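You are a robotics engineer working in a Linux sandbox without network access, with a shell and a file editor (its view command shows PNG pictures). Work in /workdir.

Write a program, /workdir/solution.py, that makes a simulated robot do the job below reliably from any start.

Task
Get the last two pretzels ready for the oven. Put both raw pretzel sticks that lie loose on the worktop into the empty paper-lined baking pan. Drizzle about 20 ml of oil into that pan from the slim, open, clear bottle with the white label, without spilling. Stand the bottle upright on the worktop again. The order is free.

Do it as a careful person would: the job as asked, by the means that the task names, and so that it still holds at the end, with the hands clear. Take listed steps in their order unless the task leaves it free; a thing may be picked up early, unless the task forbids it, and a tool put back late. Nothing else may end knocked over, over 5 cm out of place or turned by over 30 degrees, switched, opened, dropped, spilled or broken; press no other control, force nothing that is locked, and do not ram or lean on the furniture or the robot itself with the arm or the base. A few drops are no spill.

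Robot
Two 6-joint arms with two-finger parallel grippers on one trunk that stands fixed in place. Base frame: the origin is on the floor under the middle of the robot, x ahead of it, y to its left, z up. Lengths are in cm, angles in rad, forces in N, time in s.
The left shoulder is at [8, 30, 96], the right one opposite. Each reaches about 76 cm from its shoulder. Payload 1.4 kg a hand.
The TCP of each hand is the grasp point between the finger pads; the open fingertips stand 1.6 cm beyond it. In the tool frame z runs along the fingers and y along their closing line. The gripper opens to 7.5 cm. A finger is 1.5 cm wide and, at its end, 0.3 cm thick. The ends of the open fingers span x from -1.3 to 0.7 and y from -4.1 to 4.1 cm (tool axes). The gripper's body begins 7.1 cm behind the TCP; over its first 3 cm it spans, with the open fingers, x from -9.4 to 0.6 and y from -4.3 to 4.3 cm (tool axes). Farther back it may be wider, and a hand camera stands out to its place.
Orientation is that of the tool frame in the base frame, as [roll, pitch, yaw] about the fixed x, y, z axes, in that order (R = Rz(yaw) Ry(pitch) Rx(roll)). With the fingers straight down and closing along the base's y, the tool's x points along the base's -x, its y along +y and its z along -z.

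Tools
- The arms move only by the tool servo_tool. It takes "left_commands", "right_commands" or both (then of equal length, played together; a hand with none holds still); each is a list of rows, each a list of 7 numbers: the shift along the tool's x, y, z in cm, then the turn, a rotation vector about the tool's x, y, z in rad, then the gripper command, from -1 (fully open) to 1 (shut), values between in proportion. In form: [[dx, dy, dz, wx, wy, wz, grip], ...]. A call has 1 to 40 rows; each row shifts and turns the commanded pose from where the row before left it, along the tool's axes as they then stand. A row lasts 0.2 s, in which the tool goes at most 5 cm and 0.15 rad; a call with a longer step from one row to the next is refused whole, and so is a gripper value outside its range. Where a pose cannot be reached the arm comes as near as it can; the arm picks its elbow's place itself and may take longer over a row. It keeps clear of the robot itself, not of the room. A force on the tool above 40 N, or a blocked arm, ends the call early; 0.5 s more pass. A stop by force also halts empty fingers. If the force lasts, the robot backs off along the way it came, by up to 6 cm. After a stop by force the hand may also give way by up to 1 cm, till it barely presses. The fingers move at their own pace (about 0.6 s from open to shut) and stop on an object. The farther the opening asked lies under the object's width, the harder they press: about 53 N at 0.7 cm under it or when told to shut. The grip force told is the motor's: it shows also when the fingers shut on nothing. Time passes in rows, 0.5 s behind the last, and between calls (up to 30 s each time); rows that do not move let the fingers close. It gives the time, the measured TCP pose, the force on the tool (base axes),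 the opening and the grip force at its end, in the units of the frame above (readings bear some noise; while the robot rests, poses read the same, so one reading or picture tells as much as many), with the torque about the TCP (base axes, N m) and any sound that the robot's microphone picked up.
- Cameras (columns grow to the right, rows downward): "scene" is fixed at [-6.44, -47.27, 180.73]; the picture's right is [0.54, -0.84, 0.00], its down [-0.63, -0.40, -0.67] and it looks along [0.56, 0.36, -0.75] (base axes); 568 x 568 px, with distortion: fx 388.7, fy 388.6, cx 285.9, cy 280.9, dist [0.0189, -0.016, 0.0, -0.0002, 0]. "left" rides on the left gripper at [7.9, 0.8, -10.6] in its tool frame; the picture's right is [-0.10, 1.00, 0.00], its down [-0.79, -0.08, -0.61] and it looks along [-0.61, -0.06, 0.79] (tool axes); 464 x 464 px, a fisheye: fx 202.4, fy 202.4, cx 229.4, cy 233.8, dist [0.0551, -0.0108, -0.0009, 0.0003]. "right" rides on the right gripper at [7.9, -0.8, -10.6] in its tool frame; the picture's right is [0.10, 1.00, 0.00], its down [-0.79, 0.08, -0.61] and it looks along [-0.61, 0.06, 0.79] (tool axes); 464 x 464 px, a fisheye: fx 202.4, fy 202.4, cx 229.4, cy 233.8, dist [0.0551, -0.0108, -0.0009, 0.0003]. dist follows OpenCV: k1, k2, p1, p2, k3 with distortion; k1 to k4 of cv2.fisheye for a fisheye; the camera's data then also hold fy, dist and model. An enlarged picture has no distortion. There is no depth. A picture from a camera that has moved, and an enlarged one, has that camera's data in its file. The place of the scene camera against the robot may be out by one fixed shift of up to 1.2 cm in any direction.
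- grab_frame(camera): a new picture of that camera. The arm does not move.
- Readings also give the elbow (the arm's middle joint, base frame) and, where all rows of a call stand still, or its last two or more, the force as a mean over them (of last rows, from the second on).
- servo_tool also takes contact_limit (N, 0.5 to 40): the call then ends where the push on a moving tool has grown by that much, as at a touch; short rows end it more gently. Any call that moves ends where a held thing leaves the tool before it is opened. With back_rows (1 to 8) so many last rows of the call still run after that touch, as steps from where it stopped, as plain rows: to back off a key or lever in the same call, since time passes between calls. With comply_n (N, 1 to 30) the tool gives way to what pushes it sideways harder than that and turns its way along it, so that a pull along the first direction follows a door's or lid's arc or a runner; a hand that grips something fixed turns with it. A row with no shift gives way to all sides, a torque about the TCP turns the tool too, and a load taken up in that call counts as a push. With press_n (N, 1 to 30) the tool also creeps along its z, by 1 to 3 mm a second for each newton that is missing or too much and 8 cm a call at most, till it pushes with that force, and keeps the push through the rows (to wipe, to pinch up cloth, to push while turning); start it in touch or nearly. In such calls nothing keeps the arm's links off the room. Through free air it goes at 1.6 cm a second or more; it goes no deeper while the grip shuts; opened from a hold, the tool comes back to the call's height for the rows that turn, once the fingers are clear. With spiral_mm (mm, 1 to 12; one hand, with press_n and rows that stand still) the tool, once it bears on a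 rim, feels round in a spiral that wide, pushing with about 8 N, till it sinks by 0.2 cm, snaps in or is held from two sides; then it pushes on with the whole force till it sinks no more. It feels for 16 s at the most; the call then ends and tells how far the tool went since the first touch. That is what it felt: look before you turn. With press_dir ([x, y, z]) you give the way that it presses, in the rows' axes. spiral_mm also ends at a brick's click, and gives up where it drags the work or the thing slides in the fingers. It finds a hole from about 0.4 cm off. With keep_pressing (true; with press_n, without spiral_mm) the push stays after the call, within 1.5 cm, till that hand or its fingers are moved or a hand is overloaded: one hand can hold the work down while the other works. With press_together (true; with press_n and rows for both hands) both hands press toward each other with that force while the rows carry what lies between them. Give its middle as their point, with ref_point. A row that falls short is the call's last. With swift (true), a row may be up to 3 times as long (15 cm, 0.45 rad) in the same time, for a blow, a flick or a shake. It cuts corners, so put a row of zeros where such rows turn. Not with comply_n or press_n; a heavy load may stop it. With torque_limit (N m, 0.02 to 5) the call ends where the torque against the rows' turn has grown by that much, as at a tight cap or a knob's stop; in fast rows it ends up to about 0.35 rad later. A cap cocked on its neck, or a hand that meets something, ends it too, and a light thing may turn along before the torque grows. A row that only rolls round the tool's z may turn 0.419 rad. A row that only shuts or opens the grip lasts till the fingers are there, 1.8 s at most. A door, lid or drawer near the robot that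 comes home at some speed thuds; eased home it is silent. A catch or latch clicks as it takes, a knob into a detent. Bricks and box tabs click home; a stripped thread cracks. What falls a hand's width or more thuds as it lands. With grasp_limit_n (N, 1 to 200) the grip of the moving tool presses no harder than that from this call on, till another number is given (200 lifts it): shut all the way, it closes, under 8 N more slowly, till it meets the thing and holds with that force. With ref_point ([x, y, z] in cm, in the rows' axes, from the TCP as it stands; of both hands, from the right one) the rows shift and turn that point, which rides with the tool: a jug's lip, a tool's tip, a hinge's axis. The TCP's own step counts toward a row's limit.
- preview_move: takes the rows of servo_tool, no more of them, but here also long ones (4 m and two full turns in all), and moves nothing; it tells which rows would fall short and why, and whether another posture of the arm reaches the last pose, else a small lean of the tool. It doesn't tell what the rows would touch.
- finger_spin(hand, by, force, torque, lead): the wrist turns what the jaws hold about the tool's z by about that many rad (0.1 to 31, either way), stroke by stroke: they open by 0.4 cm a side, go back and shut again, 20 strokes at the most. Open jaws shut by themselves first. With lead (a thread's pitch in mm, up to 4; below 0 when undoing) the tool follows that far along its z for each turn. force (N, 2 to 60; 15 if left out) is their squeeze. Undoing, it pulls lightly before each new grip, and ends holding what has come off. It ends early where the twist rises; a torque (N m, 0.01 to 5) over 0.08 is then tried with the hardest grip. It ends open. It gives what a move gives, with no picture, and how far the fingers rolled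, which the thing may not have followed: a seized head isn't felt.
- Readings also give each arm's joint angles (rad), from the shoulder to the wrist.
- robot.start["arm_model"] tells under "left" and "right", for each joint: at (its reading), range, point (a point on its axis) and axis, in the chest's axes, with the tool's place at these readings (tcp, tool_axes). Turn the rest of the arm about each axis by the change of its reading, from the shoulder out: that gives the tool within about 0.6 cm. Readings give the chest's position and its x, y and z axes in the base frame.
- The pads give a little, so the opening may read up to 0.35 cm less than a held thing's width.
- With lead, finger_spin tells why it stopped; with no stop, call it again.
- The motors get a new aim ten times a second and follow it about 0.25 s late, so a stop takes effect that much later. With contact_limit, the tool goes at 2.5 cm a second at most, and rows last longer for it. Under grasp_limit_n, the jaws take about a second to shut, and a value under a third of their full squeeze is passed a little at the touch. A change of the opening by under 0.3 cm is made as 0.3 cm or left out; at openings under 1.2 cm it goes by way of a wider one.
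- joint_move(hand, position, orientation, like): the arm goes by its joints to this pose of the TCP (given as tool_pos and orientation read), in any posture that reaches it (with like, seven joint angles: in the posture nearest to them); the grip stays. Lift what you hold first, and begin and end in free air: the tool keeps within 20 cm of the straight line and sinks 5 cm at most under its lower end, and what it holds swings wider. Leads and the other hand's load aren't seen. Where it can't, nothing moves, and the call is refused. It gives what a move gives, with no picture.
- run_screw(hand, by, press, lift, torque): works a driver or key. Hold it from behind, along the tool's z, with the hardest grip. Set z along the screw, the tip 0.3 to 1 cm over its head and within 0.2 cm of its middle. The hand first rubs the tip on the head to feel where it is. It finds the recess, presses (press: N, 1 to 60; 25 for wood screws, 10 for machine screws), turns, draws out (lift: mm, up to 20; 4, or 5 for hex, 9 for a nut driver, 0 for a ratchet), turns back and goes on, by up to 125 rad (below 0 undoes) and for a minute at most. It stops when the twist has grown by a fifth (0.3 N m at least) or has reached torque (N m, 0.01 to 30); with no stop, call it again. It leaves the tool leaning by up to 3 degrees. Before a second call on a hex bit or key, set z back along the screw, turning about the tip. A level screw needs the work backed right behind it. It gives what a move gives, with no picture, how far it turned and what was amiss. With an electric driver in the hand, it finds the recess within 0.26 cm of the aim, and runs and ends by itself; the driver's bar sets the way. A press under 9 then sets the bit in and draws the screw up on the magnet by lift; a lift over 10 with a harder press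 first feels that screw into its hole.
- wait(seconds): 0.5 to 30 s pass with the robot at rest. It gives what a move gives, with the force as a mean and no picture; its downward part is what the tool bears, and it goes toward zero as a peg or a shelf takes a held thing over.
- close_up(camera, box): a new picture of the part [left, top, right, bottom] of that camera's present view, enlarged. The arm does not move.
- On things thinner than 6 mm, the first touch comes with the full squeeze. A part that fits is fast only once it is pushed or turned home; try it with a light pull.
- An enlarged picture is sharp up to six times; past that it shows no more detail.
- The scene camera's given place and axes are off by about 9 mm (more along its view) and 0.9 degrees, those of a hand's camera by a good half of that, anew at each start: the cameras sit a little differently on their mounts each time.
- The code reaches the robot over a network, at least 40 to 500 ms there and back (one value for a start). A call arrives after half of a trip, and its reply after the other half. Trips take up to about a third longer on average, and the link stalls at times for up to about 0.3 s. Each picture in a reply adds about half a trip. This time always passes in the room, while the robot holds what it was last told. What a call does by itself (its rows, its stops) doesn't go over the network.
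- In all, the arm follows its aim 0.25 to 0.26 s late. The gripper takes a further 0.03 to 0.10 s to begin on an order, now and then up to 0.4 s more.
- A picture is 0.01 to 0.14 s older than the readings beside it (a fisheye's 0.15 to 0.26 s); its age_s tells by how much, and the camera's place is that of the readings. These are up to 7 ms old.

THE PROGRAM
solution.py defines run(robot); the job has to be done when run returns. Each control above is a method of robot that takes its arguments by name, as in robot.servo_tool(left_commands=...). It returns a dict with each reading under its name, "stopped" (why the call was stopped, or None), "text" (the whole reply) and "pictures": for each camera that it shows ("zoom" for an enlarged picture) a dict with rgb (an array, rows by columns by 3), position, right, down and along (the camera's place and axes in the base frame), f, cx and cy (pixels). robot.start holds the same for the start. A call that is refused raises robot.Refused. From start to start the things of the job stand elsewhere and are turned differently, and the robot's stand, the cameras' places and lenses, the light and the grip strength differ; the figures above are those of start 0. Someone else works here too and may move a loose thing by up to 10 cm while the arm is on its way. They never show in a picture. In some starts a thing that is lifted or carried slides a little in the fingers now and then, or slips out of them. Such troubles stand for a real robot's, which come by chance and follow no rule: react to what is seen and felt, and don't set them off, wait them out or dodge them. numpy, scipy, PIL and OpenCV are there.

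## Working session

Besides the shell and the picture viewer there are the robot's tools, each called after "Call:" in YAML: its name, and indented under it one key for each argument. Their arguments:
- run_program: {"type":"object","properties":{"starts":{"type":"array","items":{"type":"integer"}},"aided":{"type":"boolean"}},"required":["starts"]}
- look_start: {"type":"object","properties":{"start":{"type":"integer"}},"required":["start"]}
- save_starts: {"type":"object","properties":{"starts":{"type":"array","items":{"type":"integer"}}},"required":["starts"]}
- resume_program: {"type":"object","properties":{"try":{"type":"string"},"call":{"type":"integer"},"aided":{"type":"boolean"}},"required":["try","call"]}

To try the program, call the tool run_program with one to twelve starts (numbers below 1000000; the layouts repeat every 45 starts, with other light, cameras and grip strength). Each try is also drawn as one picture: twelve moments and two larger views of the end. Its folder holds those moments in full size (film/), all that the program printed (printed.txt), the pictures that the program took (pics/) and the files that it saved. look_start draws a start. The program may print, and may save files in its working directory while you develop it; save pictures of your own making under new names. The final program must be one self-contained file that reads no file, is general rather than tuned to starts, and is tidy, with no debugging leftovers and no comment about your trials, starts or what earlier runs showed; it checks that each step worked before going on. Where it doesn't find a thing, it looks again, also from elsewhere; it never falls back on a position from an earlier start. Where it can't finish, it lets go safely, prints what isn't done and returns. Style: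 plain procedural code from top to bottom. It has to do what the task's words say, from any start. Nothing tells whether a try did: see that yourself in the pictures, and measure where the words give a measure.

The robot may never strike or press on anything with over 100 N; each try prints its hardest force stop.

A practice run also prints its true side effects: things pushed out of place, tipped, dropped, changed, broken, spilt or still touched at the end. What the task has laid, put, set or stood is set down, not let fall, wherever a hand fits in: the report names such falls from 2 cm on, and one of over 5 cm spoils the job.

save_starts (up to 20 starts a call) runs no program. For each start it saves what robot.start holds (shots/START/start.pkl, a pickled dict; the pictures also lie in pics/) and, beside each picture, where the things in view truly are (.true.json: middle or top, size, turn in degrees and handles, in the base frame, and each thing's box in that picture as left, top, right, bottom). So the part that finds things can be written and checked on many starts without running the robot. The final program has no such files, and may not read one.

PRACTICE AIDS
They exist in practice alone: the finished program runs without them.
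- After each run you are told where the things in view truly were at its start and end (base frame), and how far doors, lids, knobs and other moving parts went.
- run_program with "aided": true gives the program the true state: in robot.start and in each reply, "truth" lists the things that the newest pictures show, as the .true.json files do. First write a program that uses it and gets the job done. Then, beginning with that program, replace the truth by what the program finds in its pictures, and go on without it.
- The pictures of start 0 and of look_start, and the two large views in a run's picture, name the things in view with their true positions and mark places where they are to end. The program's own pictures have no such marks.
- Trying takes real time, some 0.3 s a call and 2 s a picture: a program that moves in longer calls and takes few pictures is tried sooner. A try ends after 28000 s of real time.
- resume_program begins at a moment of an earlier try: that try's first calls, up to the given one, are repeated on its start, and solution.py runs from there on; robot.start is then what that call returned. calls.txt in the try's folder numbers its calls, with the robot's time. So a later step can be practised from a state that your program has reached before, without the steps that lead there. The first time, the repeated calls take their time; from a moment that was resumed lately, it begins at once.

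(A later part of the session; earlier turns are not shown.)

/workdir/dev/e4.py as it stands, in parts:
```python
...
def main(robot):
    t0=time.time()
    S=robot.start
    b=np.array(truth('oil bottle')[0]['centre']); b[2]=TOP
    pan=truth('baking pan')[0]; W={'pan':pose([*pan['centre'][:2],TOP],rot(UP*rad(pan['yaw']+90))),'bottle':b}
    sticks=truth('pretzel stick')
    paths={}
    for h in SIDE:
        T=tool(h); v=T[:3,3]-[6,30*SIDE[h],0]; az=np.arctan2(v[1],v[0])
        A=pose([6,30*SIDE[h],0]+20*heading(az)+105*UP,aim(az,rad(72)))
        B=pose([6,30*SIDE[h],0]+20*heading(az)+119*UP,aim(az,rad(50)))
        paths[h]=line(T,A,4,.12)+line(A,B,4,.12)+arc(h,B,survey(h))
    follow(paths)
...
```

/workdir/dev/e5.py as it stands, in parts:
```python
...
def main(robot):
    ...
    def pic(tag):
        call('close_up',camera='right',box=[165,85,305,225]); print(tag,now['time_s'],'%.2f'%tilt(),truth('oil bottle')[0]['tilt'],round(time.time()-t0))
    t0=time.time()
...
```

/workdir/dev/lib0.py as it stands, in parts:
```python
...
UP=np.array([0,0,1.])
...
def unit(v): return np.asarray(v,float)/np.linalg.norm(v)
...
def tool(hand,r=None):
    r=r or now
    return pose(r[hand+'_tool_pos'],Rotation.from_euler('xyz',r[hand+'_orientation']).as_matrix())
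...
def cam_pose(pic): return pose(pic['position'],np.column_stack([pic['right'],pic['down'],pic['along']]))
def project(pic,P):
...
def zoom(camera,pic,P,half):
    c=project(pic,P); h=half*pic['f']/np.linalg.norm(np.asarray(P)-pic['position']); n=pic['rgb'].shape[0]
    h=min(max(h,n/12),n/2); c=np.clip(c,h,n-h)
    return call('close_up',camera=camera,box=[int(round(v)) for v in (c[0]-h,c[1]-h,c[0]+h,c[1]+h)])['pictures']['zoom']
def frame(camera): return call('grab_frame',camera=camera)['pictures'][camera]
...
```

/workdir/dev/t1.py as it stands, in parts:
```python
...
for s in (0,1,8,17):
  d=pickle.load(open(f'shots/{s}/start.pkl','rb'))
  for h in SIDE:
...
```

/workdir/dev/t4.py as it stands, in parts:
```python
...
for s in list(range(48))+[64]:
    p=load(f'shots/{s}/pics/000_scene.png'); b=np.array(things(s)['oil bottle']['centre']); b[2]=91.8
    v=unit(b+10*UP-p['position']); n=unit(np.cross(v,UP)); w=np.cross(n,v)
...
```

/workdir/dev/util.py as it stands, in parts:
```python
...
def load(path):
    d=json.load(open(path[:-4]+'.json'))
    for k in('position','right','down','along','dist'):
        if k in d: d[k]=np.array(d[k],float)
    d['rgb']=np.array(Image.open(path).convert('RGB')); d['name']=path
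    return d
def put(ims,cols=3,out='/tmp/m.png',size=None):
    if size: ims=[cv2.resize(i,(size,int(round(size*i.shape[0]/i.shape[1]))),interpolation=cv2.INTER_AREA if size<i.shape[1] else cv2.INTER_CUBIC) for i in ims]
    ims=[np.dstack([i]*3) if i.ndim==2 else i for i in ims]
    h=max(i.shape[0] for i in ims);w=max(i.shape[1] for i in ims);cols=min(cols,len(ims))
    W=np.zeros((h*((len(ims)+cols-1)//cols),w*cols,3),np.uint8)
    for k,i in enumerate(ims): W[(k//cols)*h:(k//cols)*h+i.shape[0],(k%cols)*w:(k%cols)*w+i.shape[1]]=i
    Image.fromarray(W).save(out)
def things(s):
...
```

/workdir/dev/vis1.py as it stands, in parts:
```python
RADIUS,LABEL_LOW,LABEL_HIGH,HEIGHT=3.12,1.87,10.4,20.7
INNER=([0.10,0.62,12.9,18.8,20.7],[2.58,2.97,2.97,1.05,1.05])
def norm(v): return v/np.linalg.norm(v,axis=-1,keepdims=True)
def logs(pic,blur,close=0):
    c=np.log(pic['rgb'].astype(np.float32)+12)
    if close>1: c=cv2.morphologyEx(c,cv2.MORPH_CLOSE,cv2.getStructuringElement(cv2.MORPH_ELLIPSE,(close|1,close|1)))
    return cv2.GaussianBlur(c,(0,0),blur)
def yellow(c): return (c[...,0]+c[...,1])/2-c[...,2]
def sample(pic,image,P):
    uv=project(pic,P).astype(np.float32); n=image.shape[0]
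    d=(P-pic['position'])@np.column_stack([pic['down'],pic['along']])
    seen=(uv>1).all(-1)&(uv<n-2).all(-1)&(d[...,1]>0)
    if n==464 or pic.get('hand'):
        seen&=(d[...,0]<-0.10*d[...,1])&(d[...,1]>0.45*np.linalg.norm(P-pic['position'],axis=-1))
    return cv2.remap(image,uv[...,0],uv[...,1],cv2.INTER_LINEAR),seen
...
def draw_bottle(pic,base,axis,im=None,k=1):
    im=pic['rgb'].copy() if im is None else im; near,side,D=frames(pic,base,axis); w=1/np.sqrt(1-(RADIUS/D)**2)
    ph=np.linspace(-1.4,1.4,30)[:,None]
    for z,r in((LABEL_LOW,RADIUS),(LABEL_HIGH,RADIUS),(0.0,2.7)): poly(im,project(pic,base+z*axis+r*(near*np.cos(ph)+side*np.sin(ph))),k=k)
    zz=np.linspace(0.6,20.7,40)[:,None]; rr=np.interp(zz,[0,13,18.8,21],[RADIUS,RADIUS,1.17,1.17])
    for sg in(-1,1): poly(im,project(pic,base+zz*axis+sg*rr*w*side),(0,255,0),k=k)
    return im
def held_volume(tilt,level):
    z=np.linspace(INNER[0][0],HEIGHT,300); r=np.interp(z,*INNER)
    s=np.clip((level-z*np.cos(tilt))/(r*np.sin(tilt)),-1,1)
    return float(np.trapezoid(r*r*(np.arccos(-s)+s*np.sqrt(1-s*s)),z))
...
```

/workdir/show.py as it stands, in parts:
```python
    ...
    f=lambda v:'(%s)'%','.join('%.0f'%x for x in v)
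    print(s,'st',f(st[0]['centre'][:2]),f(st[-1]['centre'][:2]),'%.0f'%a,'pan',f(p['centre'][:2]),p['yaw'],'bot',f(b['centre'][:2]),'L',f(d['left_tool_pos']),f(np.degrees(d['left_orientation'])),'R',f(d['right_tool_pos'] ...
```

View /tmp/m.png

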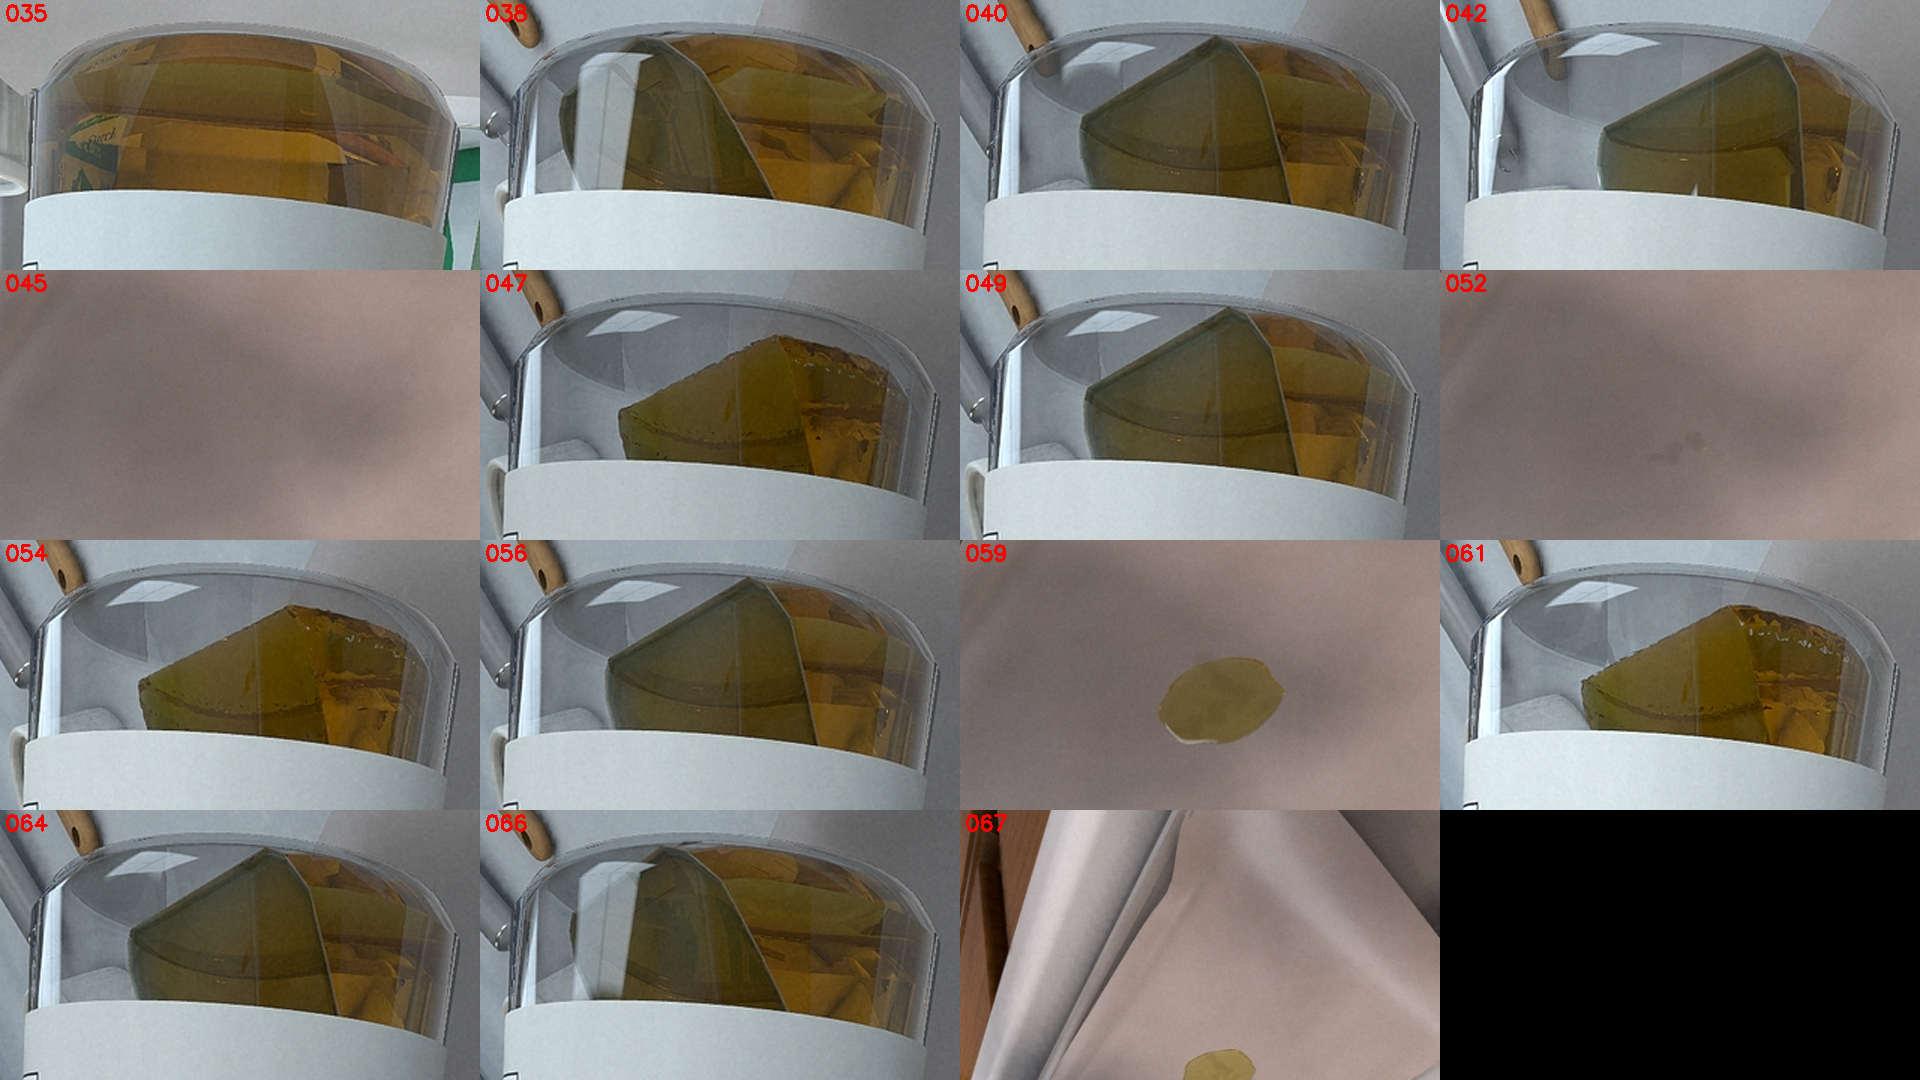

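```bash
cd /workdir; cat >> dev/vis1.py <<'E'
def oil_outline(axis,up,level):
    """chord on the bottom and line on both walls, for rows of up vectors and levels"""
    c=up@axis; u=up-c[:,None]*axis; s=np.linalg.norm(u,axis=1); u=u/s[:,None]; w=np.cross(axis,u)
    z=np.r_[np.full(14,INNER[0][0]),np.linspace(0.15,3,20),np.linspace(0.15,3,20)]; k=np.r_[np.linspace(-.9,.9,14),np.ones(20),-np.ones(20)]
    h=(level[:,None]-z*c[:,None])/s[:,None]; r=np.interp(z,*INNER); half=np.sqrt(np.maximum(r*r-h*h,0))
    return z[:,None]*axis+h[...,None]*u[:,None]+(k*half)[...,None]*w[:,None],half>0.5,z>0.12
def gauge(pic,base,axis,draw=False):
    o=pic['position']-base; c=logs(pic,0.8); y=yellow(c)
    L,R=[a.ravel() for a in np.meshgrid(np.arange(-2,3,0.015),np.radians(np.arange(-7,7.1,0.5)))]
    up=Rotation.from_rotvec(R[:,None]*axis).apply(UP)
    P,ok,wall=oil_outline(axis,up,L)
    d=o-P; dz=d@axis; dr=d-dz[...,None]*axis; pz=P@axis; pr=P-pz[...,None]*axis
    a,b=(dr*dr).sum(-1),(dr*pr).sum(-1); t=(-b+np.sqrt(b*b-a*((pr*pr).sum(-1)-RADIUS**2)))/a
    ok&=(pz+t*dz<LABEL_LOW-0.08)&(~wall|(b<0))
    def val(im,dl): return sample(pic,im,base+oil_outline(axis,up,L+dl)[0])[0]
    edge=np.tanh((val(c,0.05)-val(c,-0.05))[...,2]/0.25)
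    tint=np.tanh((val(y,-0.4)-val(y,0.15))/0.3)
    s=((edge+0.6*tint)*ok).sum(1)/np.maximum(ok.sum(1),16)/1.6
    k=s.argmax(); wt=np.exp((s-s[k])/0.01); wt/=wt.sum()
    return wt@L,wt@R,s[k],base+P[k][ok[k]]
E
cat > dev/t6.py <<'E'
import sys; sys.path.insert(0,'dev')
from lib0 import *; from util import *
exec(open('dev/vis1.py').read())
ims=[]
for run in('007','009'):
  L=pickle.load(open(f'runs/{run}_start0/log.pkl','rb'))
  Ts=[];
  for n,kw,r in L:
    if 'time_s' in r: T=tool('right',r)
    if n=='close_up': Ts.append(T)
  fs=sorted(glob.glob(f'runs/{run}_start0/pics/*zoom.png'))
  for f,T in zip(fs,Ts):
    p=load(f); t0=time.time(); C=cam_pose(p)
    if abs(p['f']-530.4)>1: continue
    bc=np.array([.87,-6.74,11.54]); ac=unit([-.071,.955,.287])
    b=C[:3,:3]@bc+C[:3,3]; a=C[:3,:3]@ac; tilt=np.arccos(a[2])
    if tilt<0.7: continue
    lev,roll,q,P=gauge(p,b,a)
    print(run,f[-12:],'tilt %.1f level %.2f roll %.1f q %.2f V'%(np.degrees(tilt),lev,np.degrees(roll),q),[round(held_volume(tilt,lev-m),1) for m in(0,.1,.15,.2,.3)],'%.1fs'%(time.time()-t0))
    im=draw_bottle(p,b,a,cv2.resize(p['rgb'],None,fx=2,fy=2,interpolation=cv2.INTER_CUBIC),2)
    for u in project(p,P): cv2.circle(im,tuple(np.round(u*2+.5).astype(int)),1,(255,0,0),-1)
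    ims.append(im[240:600,180:820])
put(ims[:3]+ims[4:5]+ims[6:9]+ims[10:11]+ims[12:13]+ims[14:16],3)
E
python dev/t6.py
```

```text
007 044_zoom.png tilt 45.7 level 1.07 roll 3.7 q 0.55 V [42.3, 39.3, 37.8, 36.4, 33.5] 2.0s
007 047_zoom.png tilt 60.4 level 1.30 roll -1.8 q 0.68 V [75.4, 71.0, 68.8, 66.7, 62.6] 0.9s
007 049_zoom.png tilt 60.4 level 1.31 roll -1.9 q 0.67 V [75.6, 71.2, 69.1, 66.9, 62.8] 1.0s
007 051_zoom.png tilt 71.1 level 0.59 roll -1.5 q 0.85 V [76.8, 71.6, 69.1, 66.6, 61.7] 0.9s
007 054_zoom.png tilt 80.8 level -0.37 roll -1.0 q 0.79 V [75.8, 69.2, 66.0, 62.8, 56.7] 0.9s
007 056_zoom.png tilt 86.5 level -1.88 roll -1.4 q 0.89 V [23.3, 18.6, 16.5, 14.4, 10.6] 1.4s
009 038_zoom.png tilt 54.8 level 1.08 roll 6.5 q 0.57 V [54.8, 51.2, 49.5, 47.8, 44.4] 1.0s
009 040_zoom.png tilt 66.2 level 0.96 roll -1.8 q 0.88 V [76.7, 71.9, 69.6, 67.3, 62.8] 0.9s
009 042_zoom.png tilt 75.6 level 0.18 roll -1.8 q 0.81 V [76.1, 70.3, 67.5, 64.7, 59.4] 0.9s
009 047_zoom.png tilt 67.6 level 0.12 roll -3.5 q 0.64 V [44.5, 40.8, 39.0, 37.3, 34.0] 1.0s
009 049_zoom.png tilt 67.6 level 0.85 roll -1.9 q 0.84 V [76.2, 71.4, 69.0, 66.6, 62.1] 0.9s
009 054_zoom.png tilt 67.6 level 0.14 roll -3.3 q 0.67 V [45.5, 41.8, 40.0, 38.2, 34.9] 0.9s
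009 056_zoom.png tilt 67.6 level 0.84 roll -1.7 q 0.85 V [75.9, 71.0, 68.6, 66.3, 61.7] 1.2s
009 061_zoom.png tilt 66.7 level 0.14 roll -4.6 q 0.67 V [43.1, 39.5, 37.8, 36.1, 32.9] 0.9s
009 064_zoom.png tilt 66.7 level 0.82 roll -1.5 q 0.87 V [71.7, 67.1, 64.8, 62.6, 58.2] 1.0s
009 066_zoom.png tilt 56.1 level 1.19 roll 7.0 q 0.58 V [61.1, 57.3, 55.4, 53.6, 50.0] 0.9s<string>:97: RuntimeWarning: invalid value encountered in sqrt
```

View /tmp/m.png

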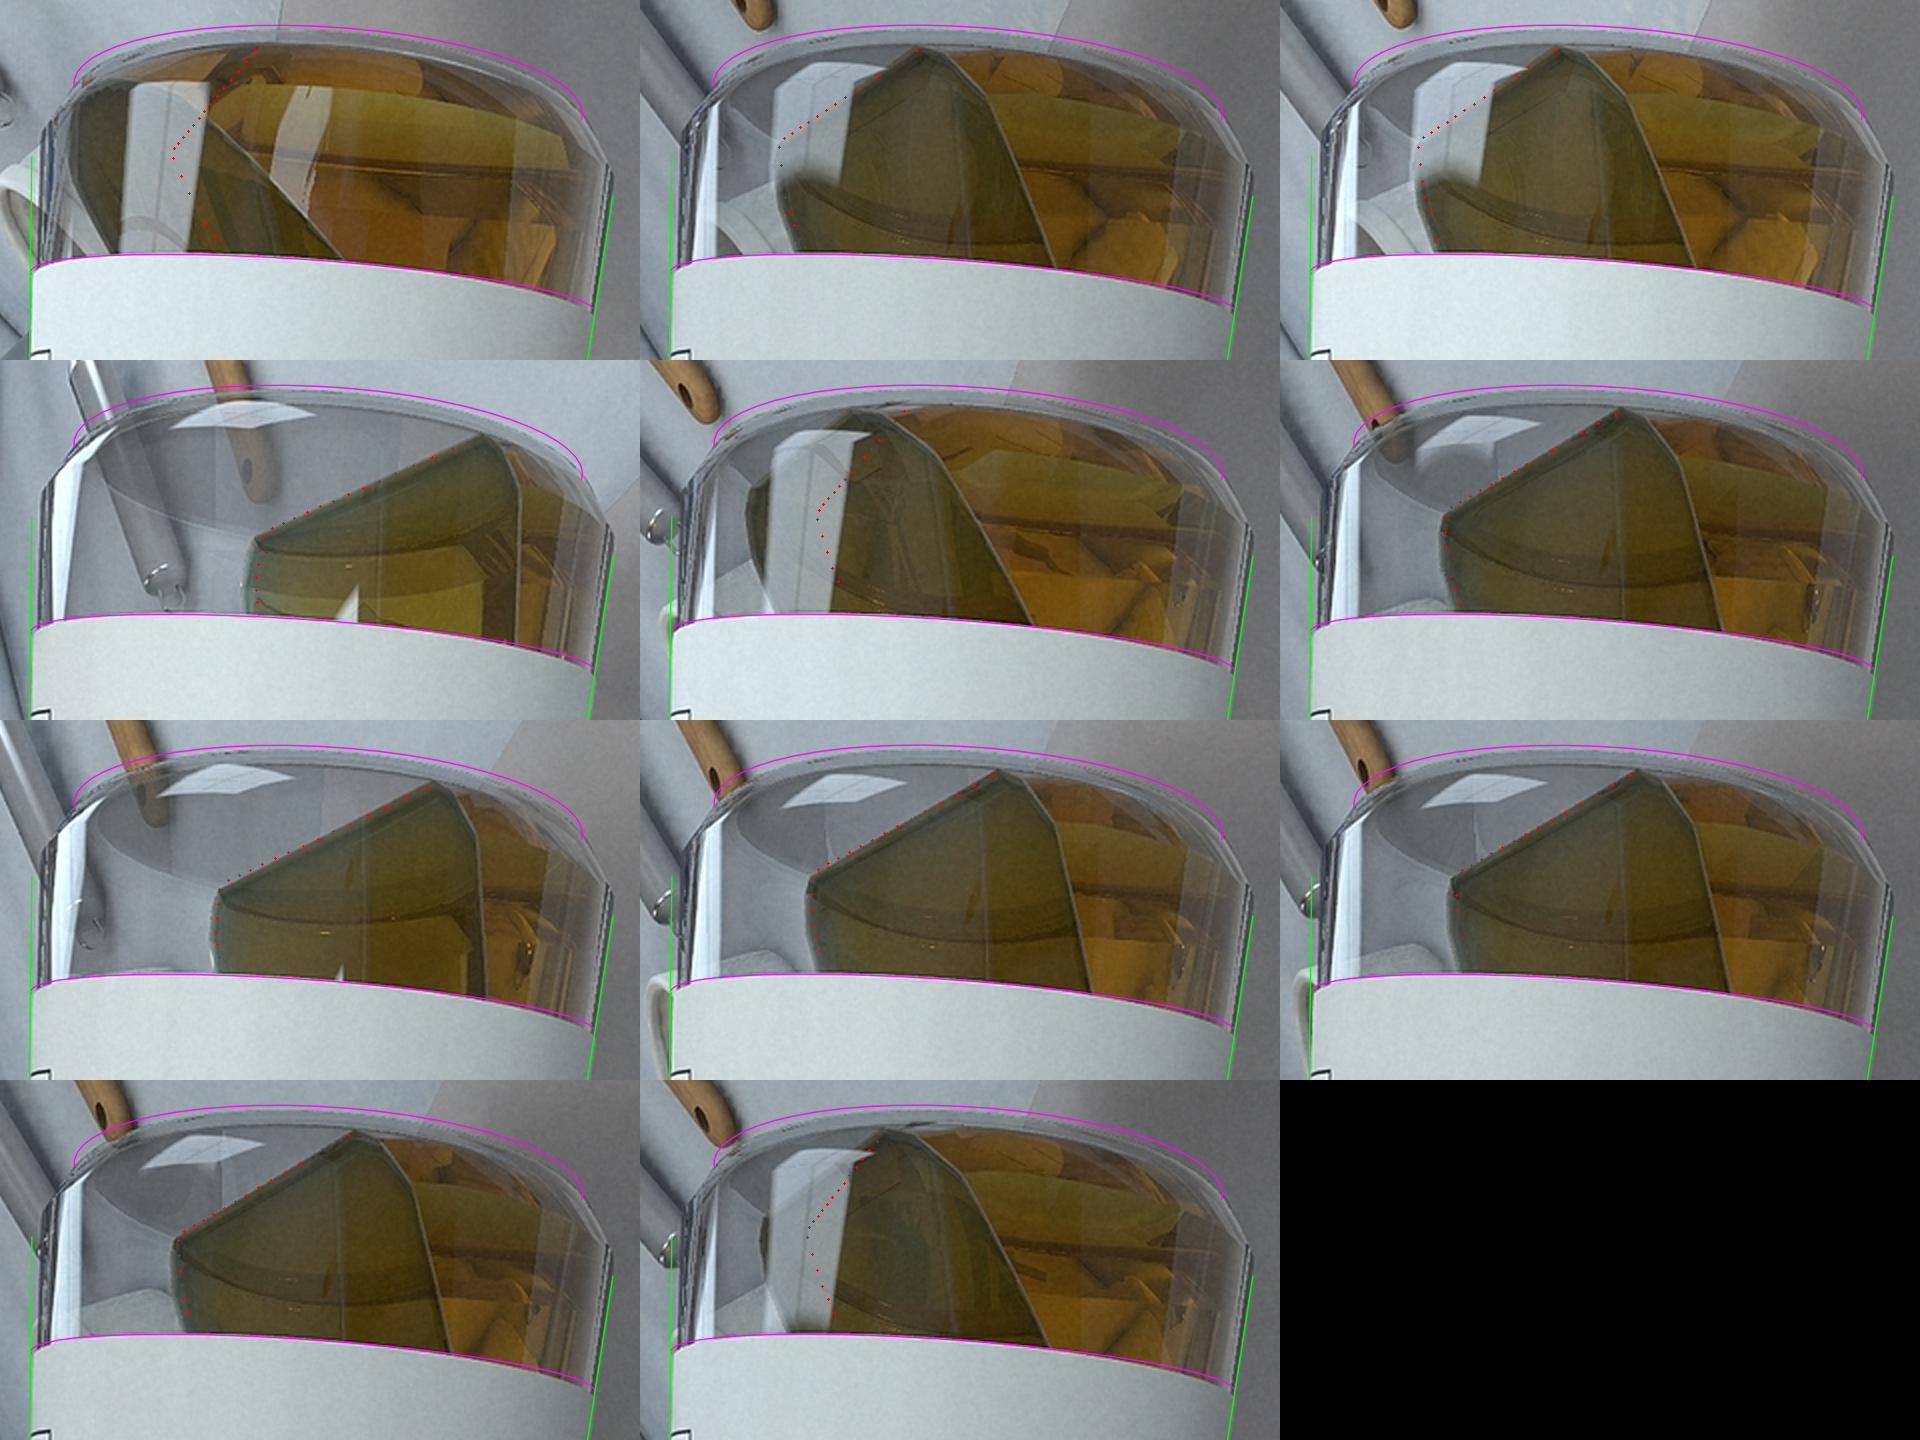

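```bash
cd /workdir; cat > /tmp/a.py <<'E'
import sys; sys.path.insert(0,'dev')
from lib0 import *; from util import *
for s in range(45):
    T=things(s); S=pickle.load(open(f'shots/{s}/start.pkl','rb'))
    pan=T.get('baking pan'); b=T.get('oil bottle'); st=T['sticks']
    def ang(t):
        k=np.array(t['corners'])[:,:2]; u=np.linalg.svd(k-k.mean(0))[2][0]; return int(np.degrees(np.arctan2(u[1],u[0]))%180)
    r=lambda v:tuple(int(round(x)) for x in v)
    print(s,'pan',r(pan['centre'][:2]),int(pan['yaw']),'b',b and r(b['centre'][:2]),'st',[(*r(t['centre'][:2]),ang(t)) for t in st],'L',r(S['left_tool_pos']),'R',r(S['right_tool_pos']))
put([load(f'shots/{s}/pics/000_scene.png')['rgb'] for s in(4,19,7,12,22,31)],3)
E
python /tmp/a.py
```

```text
0 pan (58, -25) 0 b (57, -57) st [(49, 6, 101), (59, 4, 90)] L (31, 30, 89) R (31, -30, 88)
1 pan (47, -3) -88 b (46, -22) st [(39, 26, 101), (49, 24, 90)] L (32, 30, 103) R (24, -46, 103)
2 pan (47, -5) -97 b (49, -37) st [(39, 26, 101), (49, 24, 90)] L (31, 30, 103) R (24, -46, 103)
3 pan (56, -18) -90 b (57, -41) st [(44, 11, 101), (54, 9, 90)] L (30, 30, 103) R (24, -46, 103)
4 pan (48, 0) 87 b (36, -26) st [(39, 26, 101), (49, 24, 90)] L (31, 30, 103) R (24, -46, 103)
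5 pan (61, -23) -90 b (52, -55) st [(49, 6, 101), (59, 4, 90)] L (31, 30, 88) R (31, -30, 88)
6 pan (61, -13) -90 b (45, -33) st [(49, 16, 101), (59, 14, 90)] L (31, 30, 89) R (30, -24, 88)
7 pan (59, -28) -91 b (51, -57) st [(49, 6, 101), (59, 4, 90)] L (31, 30, 88) R (29, -38, 88)
8 pan (52, -39) 82 b (41, -63) st [(44, -9, 101), (54, -11, 90)] L (30, 30, 103) R (24, -46, 103)
9 pan (54, -7) 85 b (57, -38) st [(44, 21, 101), (54, 19, 90)] L (30, 25, 88) R (29, -38, 88)
10 pan (56, -13) -90 b (57, -38) st [(44, 16, 101), (54, 14, 90)] L (30, 25, 88) R (29, -38, 88)
11 pan (48, -2) -100 b (52, -33) st [(39, 26, 101), (49, 24, 90)] L (30, 30, 103) R (24, -46, 103)
12 pan (56, -8) -90 b (56, -38) st [(44, 21, 101), (54, 19, 90)] L (30, 24, 88) R (29, -38, 88)
13 pan (51, -3) -90 b (43, -32) st [(39, 26, 101), (49, 24, 90)] L (31, 30, 103) R (24, -46, 103)
14 pan (58, -27) 84 b (58, -58) st [(49, 6, 101), (59, 4, 90)] L (31, 30, 103) R (24, -46, 103)
15 pan (49, 0) -83 b (46, -24) st [(39, 26, 101), (49, 24, 90)] L (31, 30, 103) R (24, -46, 103)
16 pan (51, -3) -90 b (52, -27) st [(39, 26, 101), (49, 24, 90)] L (31, 30, 103) R (24, -46, 103)
17 pan (50, -15) 89 b (42, -55) st [(44, 11, 101), (54, 9, 90)] L (24, 46, 103) R (29, -38, 88)
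18 pan (61, -23) -90 b (46, -49) st [(49, 6, 101), (59, 4, 90)] L (31, 30, 89) R (31, -30, 88)
19 pan (59, 30) -56 b (72, 0) st [(31, 46, 146), (39, 51, 135)] L (24, 46, 103) R (39, -30, 88)
20 pan (48, -7) 96 b (46, -36) st [(39, 26, 101), (49, 24, 90)] L (31, 30, 103) R (24, -46, 103)
21 pan (51, -19) -102 b (51, -50) st [(44, 11, 101), (54, 9, 90)] L (24, 46, 103) R (29, -38, 88)
22 pan (47, -7) 94 b (42, -29) st [(39, 26, 101), (49, 24, 90)] L (31, 30, 103) R (24, -46, 103)
23 pan (55, -19) 86 b (43, -49) st [(44, 11, 101), (54, 9, 90)] L (31, 30, 103) R (24, -46, 103)
24 pan (53, -16) 97 b (47, -51) st [(44, 11, 101), (54, 9, 90)] L (31, 30, 103) R (24, -46, 103)
25 pan (51, -3) -90 b (53, -29) st [(39, 26, 101), (49, 24, 90)] L (31, 30, 103) R (24, -46, 103)
26 pan (56, -18) -90 b (52, -38) st [(44, 11, 101), (54, 9, 90)] L (31, 30, 103) R (24, -46, 103)
27 pan (61, -23) -90 b (65, -48) st [(49, 6, 101), (59, 4, 90)] L (31, 30, 88) R (31, -30, 88)
28 pan (45, -1) 89 b (56, -25) st [(39, 26, 101), (49, 24, 90)] L (31, 30, 103) R (23, -46, 103)
29 pan (61, -13) -90 b (49, -35) st [(49, 16, 101), (59, 14, 90)] L (30, 30, 89) R (31, -30, 88)
30 pan (56, -25) 90 b (48, -50) st [(49, 6, 101), (59, 4, 90)] L (30, 30, 103) R (24, -46, 103)
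31 pan (47, -5) -105 b (50, -31) st [(39, 26, 101), (49, 24, 90)] L (31, 30, 103) R (24, -46, 103)
32 pan (52, -17) 99 b (53, -49) st [(44, 11, 101), (54, 9, 90)] L (31, 30, 103) R (24, -46, 103)
33 pan (51, -10) -98 b (47, -41) st [(44, 21, 101), (54, 19, 90)] L (31, 30, 89) R (29, -38, 89)
34 pan (54, -10) 91 b (57, -41) st [(44, 21, 101), (54, 19, 90)] L (30, 25, 88) R (29, -38, 88)
35 pan (51, -3) -90 b (52, -23) st [(39, 26, 101), (49, 24, 90)] L (30, 30, 103) R (24, -46, 103)
36 pan (51, -14) -89 b (55, -40) st [(44, 21, 101), (54, 19, 90)] L (31, 30, 89) R (29, -38, 88)
37 pan (54, -16) -84 b (56, -42) st [(44, 11, 101), (54, 9, 90)] L (31, 30, 103) R (24, -46, 103)
38 pan (47, -2) -83 b (47, -34) st [(39, 26, 101), (49, 24, 90)] L (31, 30, 103) R (24, -46, 103)
39 pan (57, -19) -72 b (48, -53) st [(49, 11, 101), (59, 9, 90)] L (31, 30, 88) R (29, -38, 88)
40 pan (48, -1) 90 b (48, -23) st [(39, 26, 101), (49, 24, 90)] L (31, 30, 103) R (24, -46, 103)
41 pan (51, -3) -90 b (51, -31) st [(39, 26, 101), (49, 24, 90)] L (30, 30, 103) R (24, -46, 103)
42 pan (58, -34) 96 b (47, -64) st [(49, -4, 101), (59, -6, 90)] L (31, 30, 103) R (24, -46, 103)
43 pan (52, -23) 87 b (43, -51) st [(44, 11, 101), (54, 9, 90)] L (31, 30, 103) R (24, -46, 103)
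44 pan (51, -3) -90 b (57, -27) st [(39, 26, 101), (49, 24, 90)] L (32, 30, 103) R (24, -46, 103)
```

View /tmp/m.png

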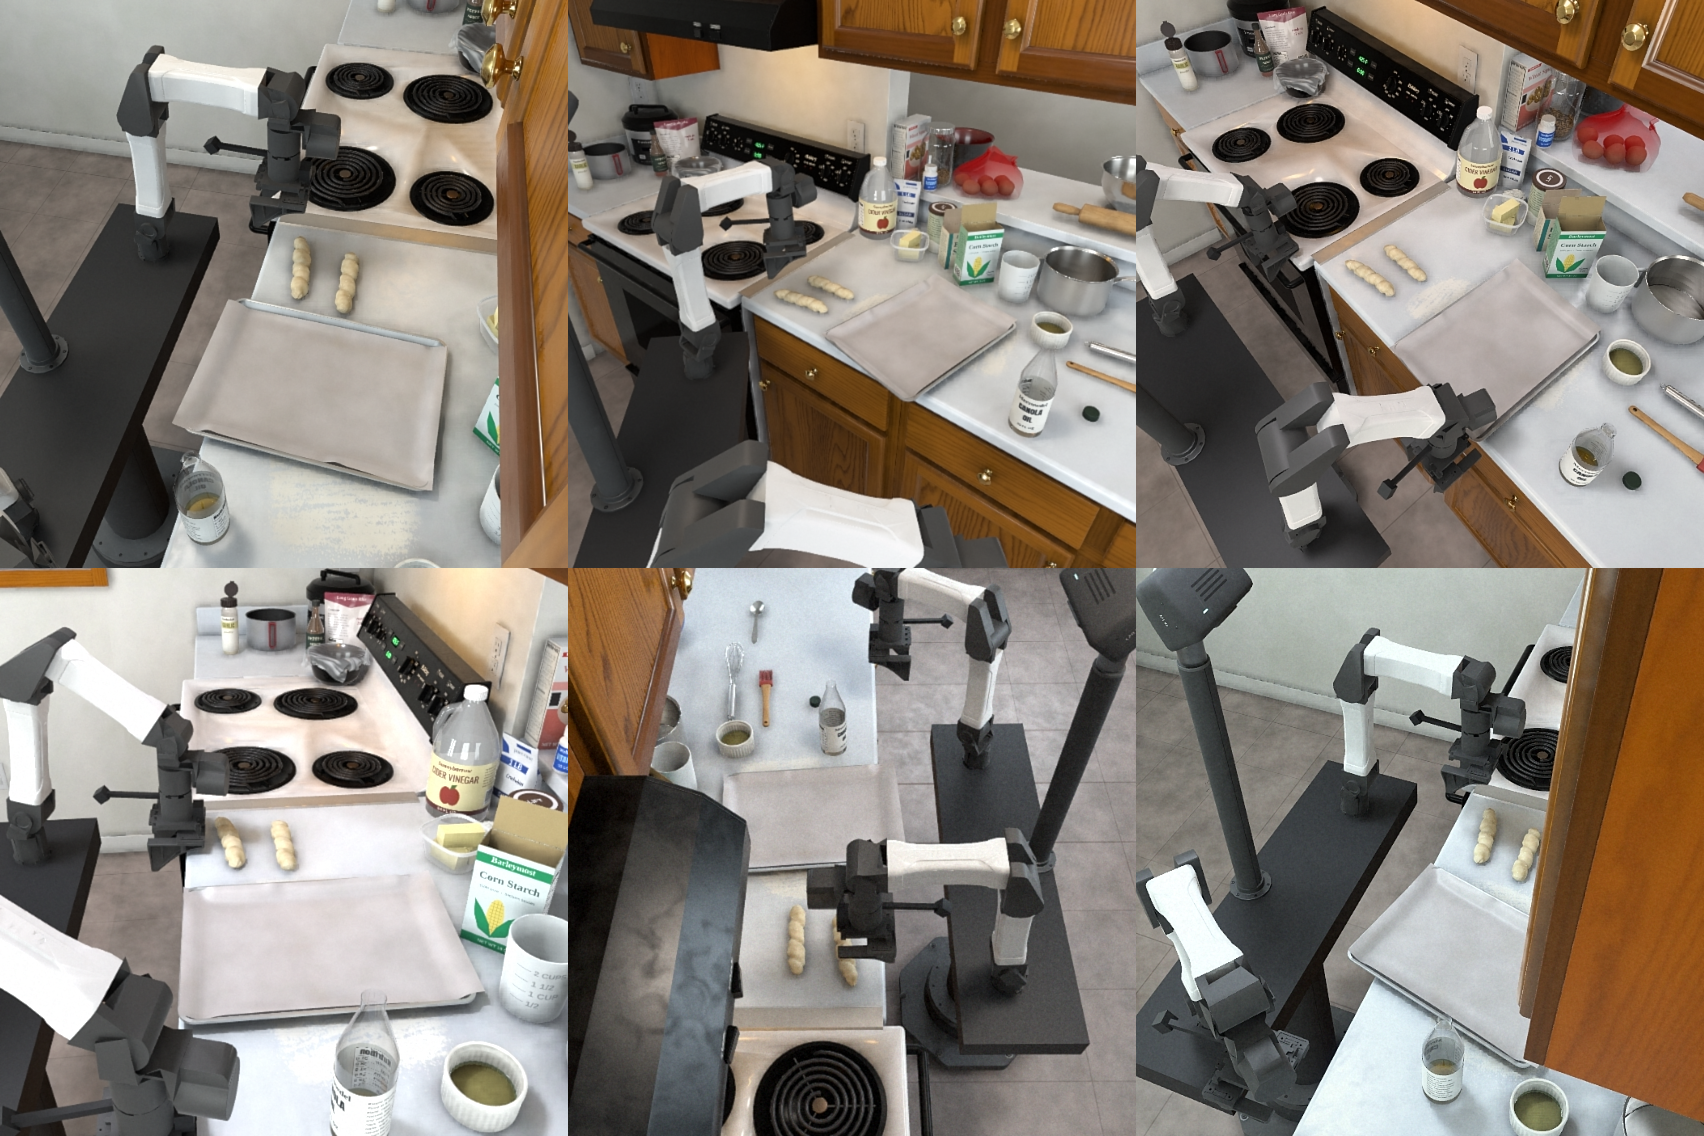

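```bash
cd /workdir; for s in 0 1 8 9; do ls runs/008_start$s/pics/*.png | xargs -n1 basename | tr '\n' ' '; echo; done; cat > /tmp/a.py <<'E'
import sys; sys.path.insert(0,'dev')
from util import *
ims=[]
for s in (1,8,9):
  fs=[f for f in sorted(glob.glob(f'runs/008_start{s}/pics/*.png')) if 'scene' not in f and 'zoom' not in f and '/000' not in f]
  for f in [fs[i] for i in (0,1,2,5,6)]:
    im=load(f)['rgb'].copy(); cv2.putText(im,f[14]+f[-14:-4],(5,20),0,.7,(255,0,0),2); ims.append(im)
put(ims,5,size=390)
E
python /tmp/a.py
```

```text
000_left.png 000_right.png 000_scene.png 002_left.png 003_right.png 004_scene.png 007_right.png 010_right.png 018_right.png 020_right.png 021_zoom.png 024_right.png 031_right.png 
000_left.png 000_right.png 000_scene.png 002_left.png 003_right.png 004_scene.png 007_left.png 010_left.png 018_left.png 020_left.png 021_zoom.png 024_left.png 031_left.png 035_left.png 038_left.png 046_left.png 048_left.png 049_zoom.png 052_left.png 059_left.png 061_left.png 063_right.png 064_scene.png 
000_left.png 000_right.png 000_scene.png 002_left.png 003_right.png 004_scene.png 007_right.png 010_right.png 018_right.png 020_right.png 021_zoom.png 024_right.png 031_right.png 035_right.png 038_right.png 046_right.png 048_right.png 049_zoom.png 052_right.png 059_right.png 061_left.png 062_right.png 063_scene.png 065_right.png 066_zoom.png 069_right.png 070_zoom.png 
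000_left.png 000_right.png 000_scene.png 002_left.png 003_right.png 004_scene.png 007_left.png 010_left.png 018_left.png 020_left.png 021_zoom.png 024_left.png 031_left.png 036_left.png 039_left.png 047_left.png 049_left.png 050_zoom.png 053_left.png 060_left.png 063_left.png 064_right.png 065_scene.png 067_right.png 068_zoom.png 071_right.png 072_zoom.png 
```

View /tmp/m.png

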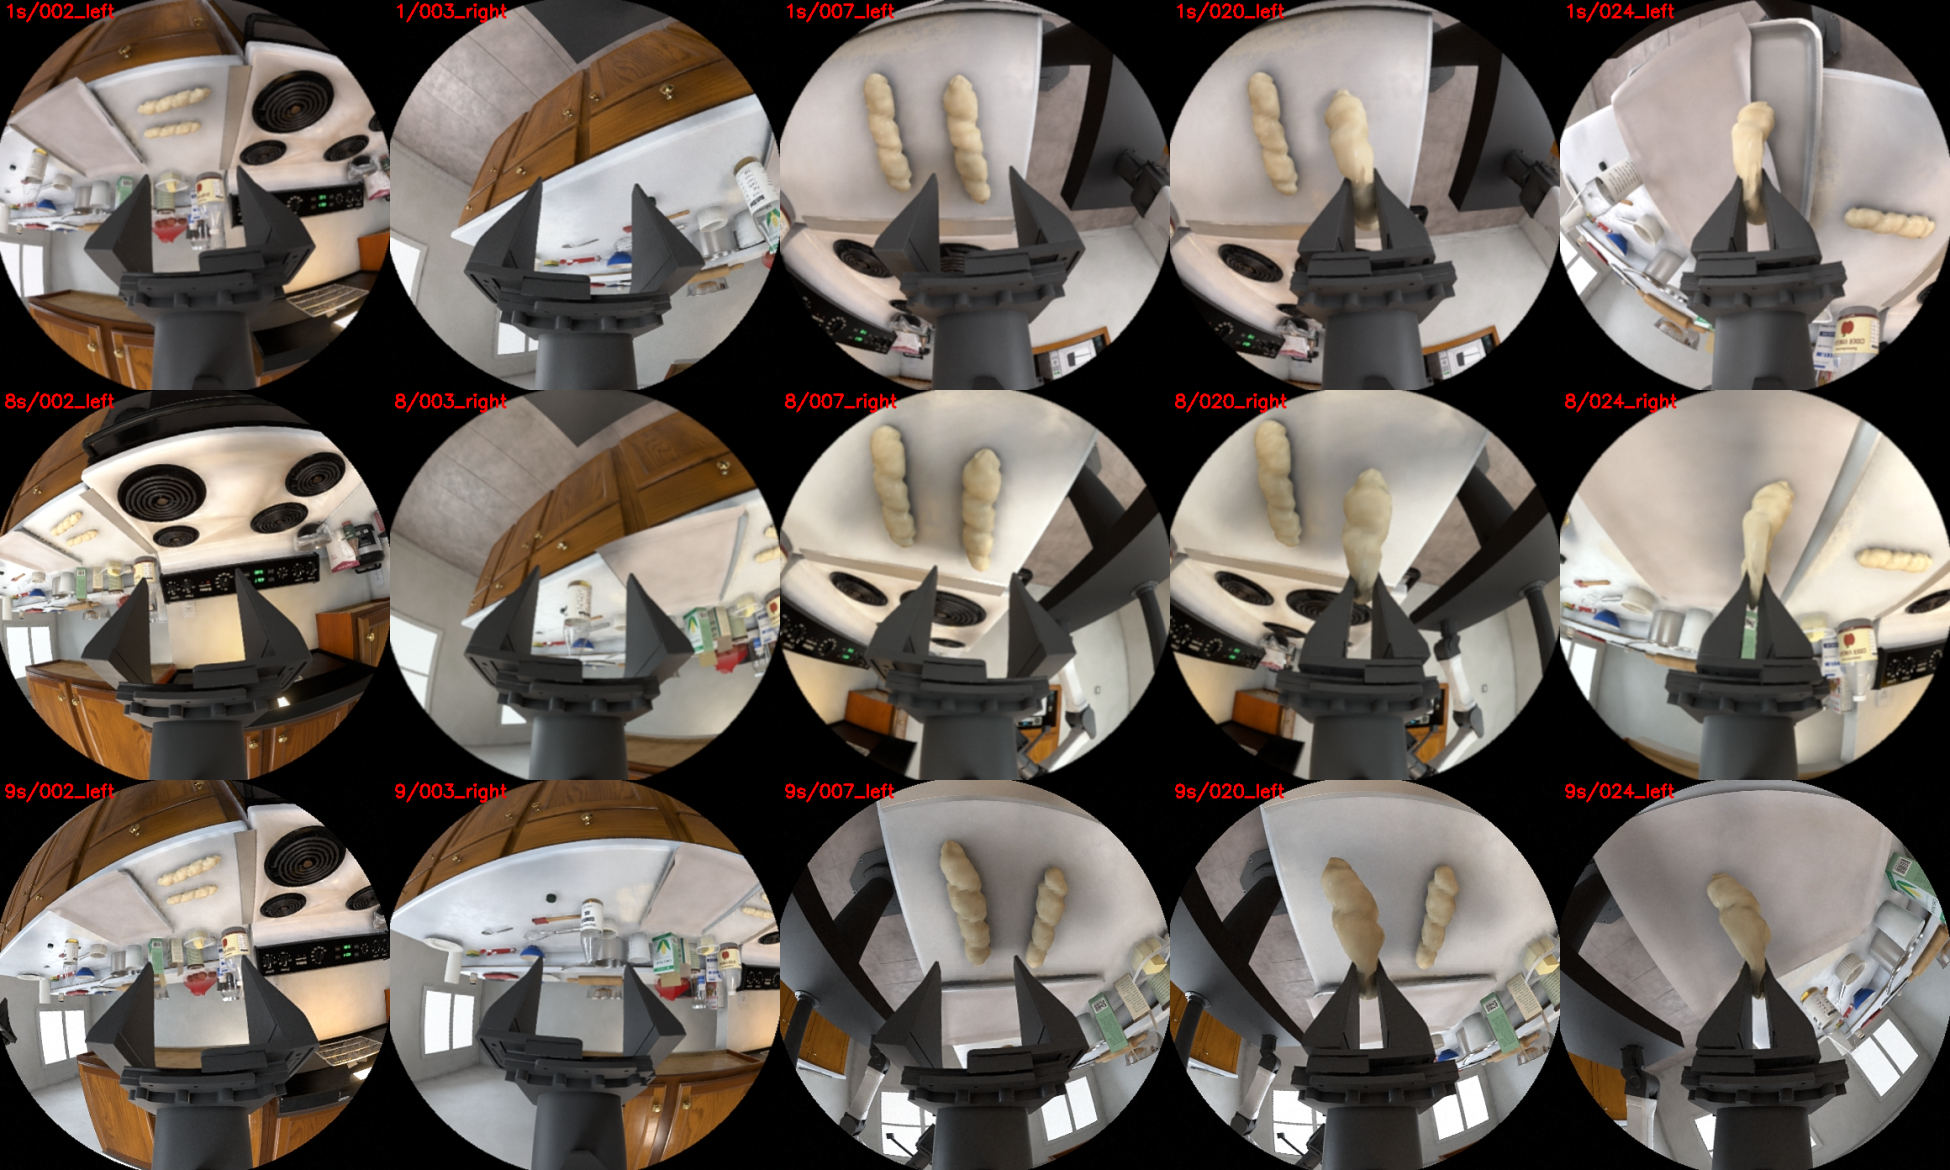

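```bash
cd /workdir; cat > /tmp/a.py <<'E'
import sys; sys.path.insert(0,'dev')
from lib0 import *; from util import *
ims=[]
X,Y=np.meshgrid(np.arange(95,15,-.5),np.arange(55,-75,-.5),indexing='ij')
P=np.dstack([X,Y,np.full_like(X,93.3)])
fs=['runs/008_start1/pics/002_left.png','runs/008_start8/pics/003_right.png','runs/008_start9/pics/002_left.png','runs/008_start9/pics/003_right.png','runs/008_start0/pics/003_right.png','runs/008_start8/pics/024_right.png']+[f'shots/{s}/pics/000_scene.png' for s in (4,19,7,12,22,31)]
for f in fs:
    p=load(f); uv=project(p,P).astype(np.float32); m=cv2.remap(p['rgb'],uv[...,0],uv[...,1],cv2.INTER_LINEAR)
    c=cv2.GaussianBlur(np.log(m.astype(np.float32)+12),(0,0),1)
    g=lambda v:np.clip(128+v,0,255).astype(np.uint8)
    ims+=[m,g((c[...,0]-c[...,1])*1500),g((c[...,0]-1.6*c[...,1]+0.6*c[...,2])*2000)]
put(ims,6,size=320)
E
python /tmp/a.py
```

```text
(no output)
```

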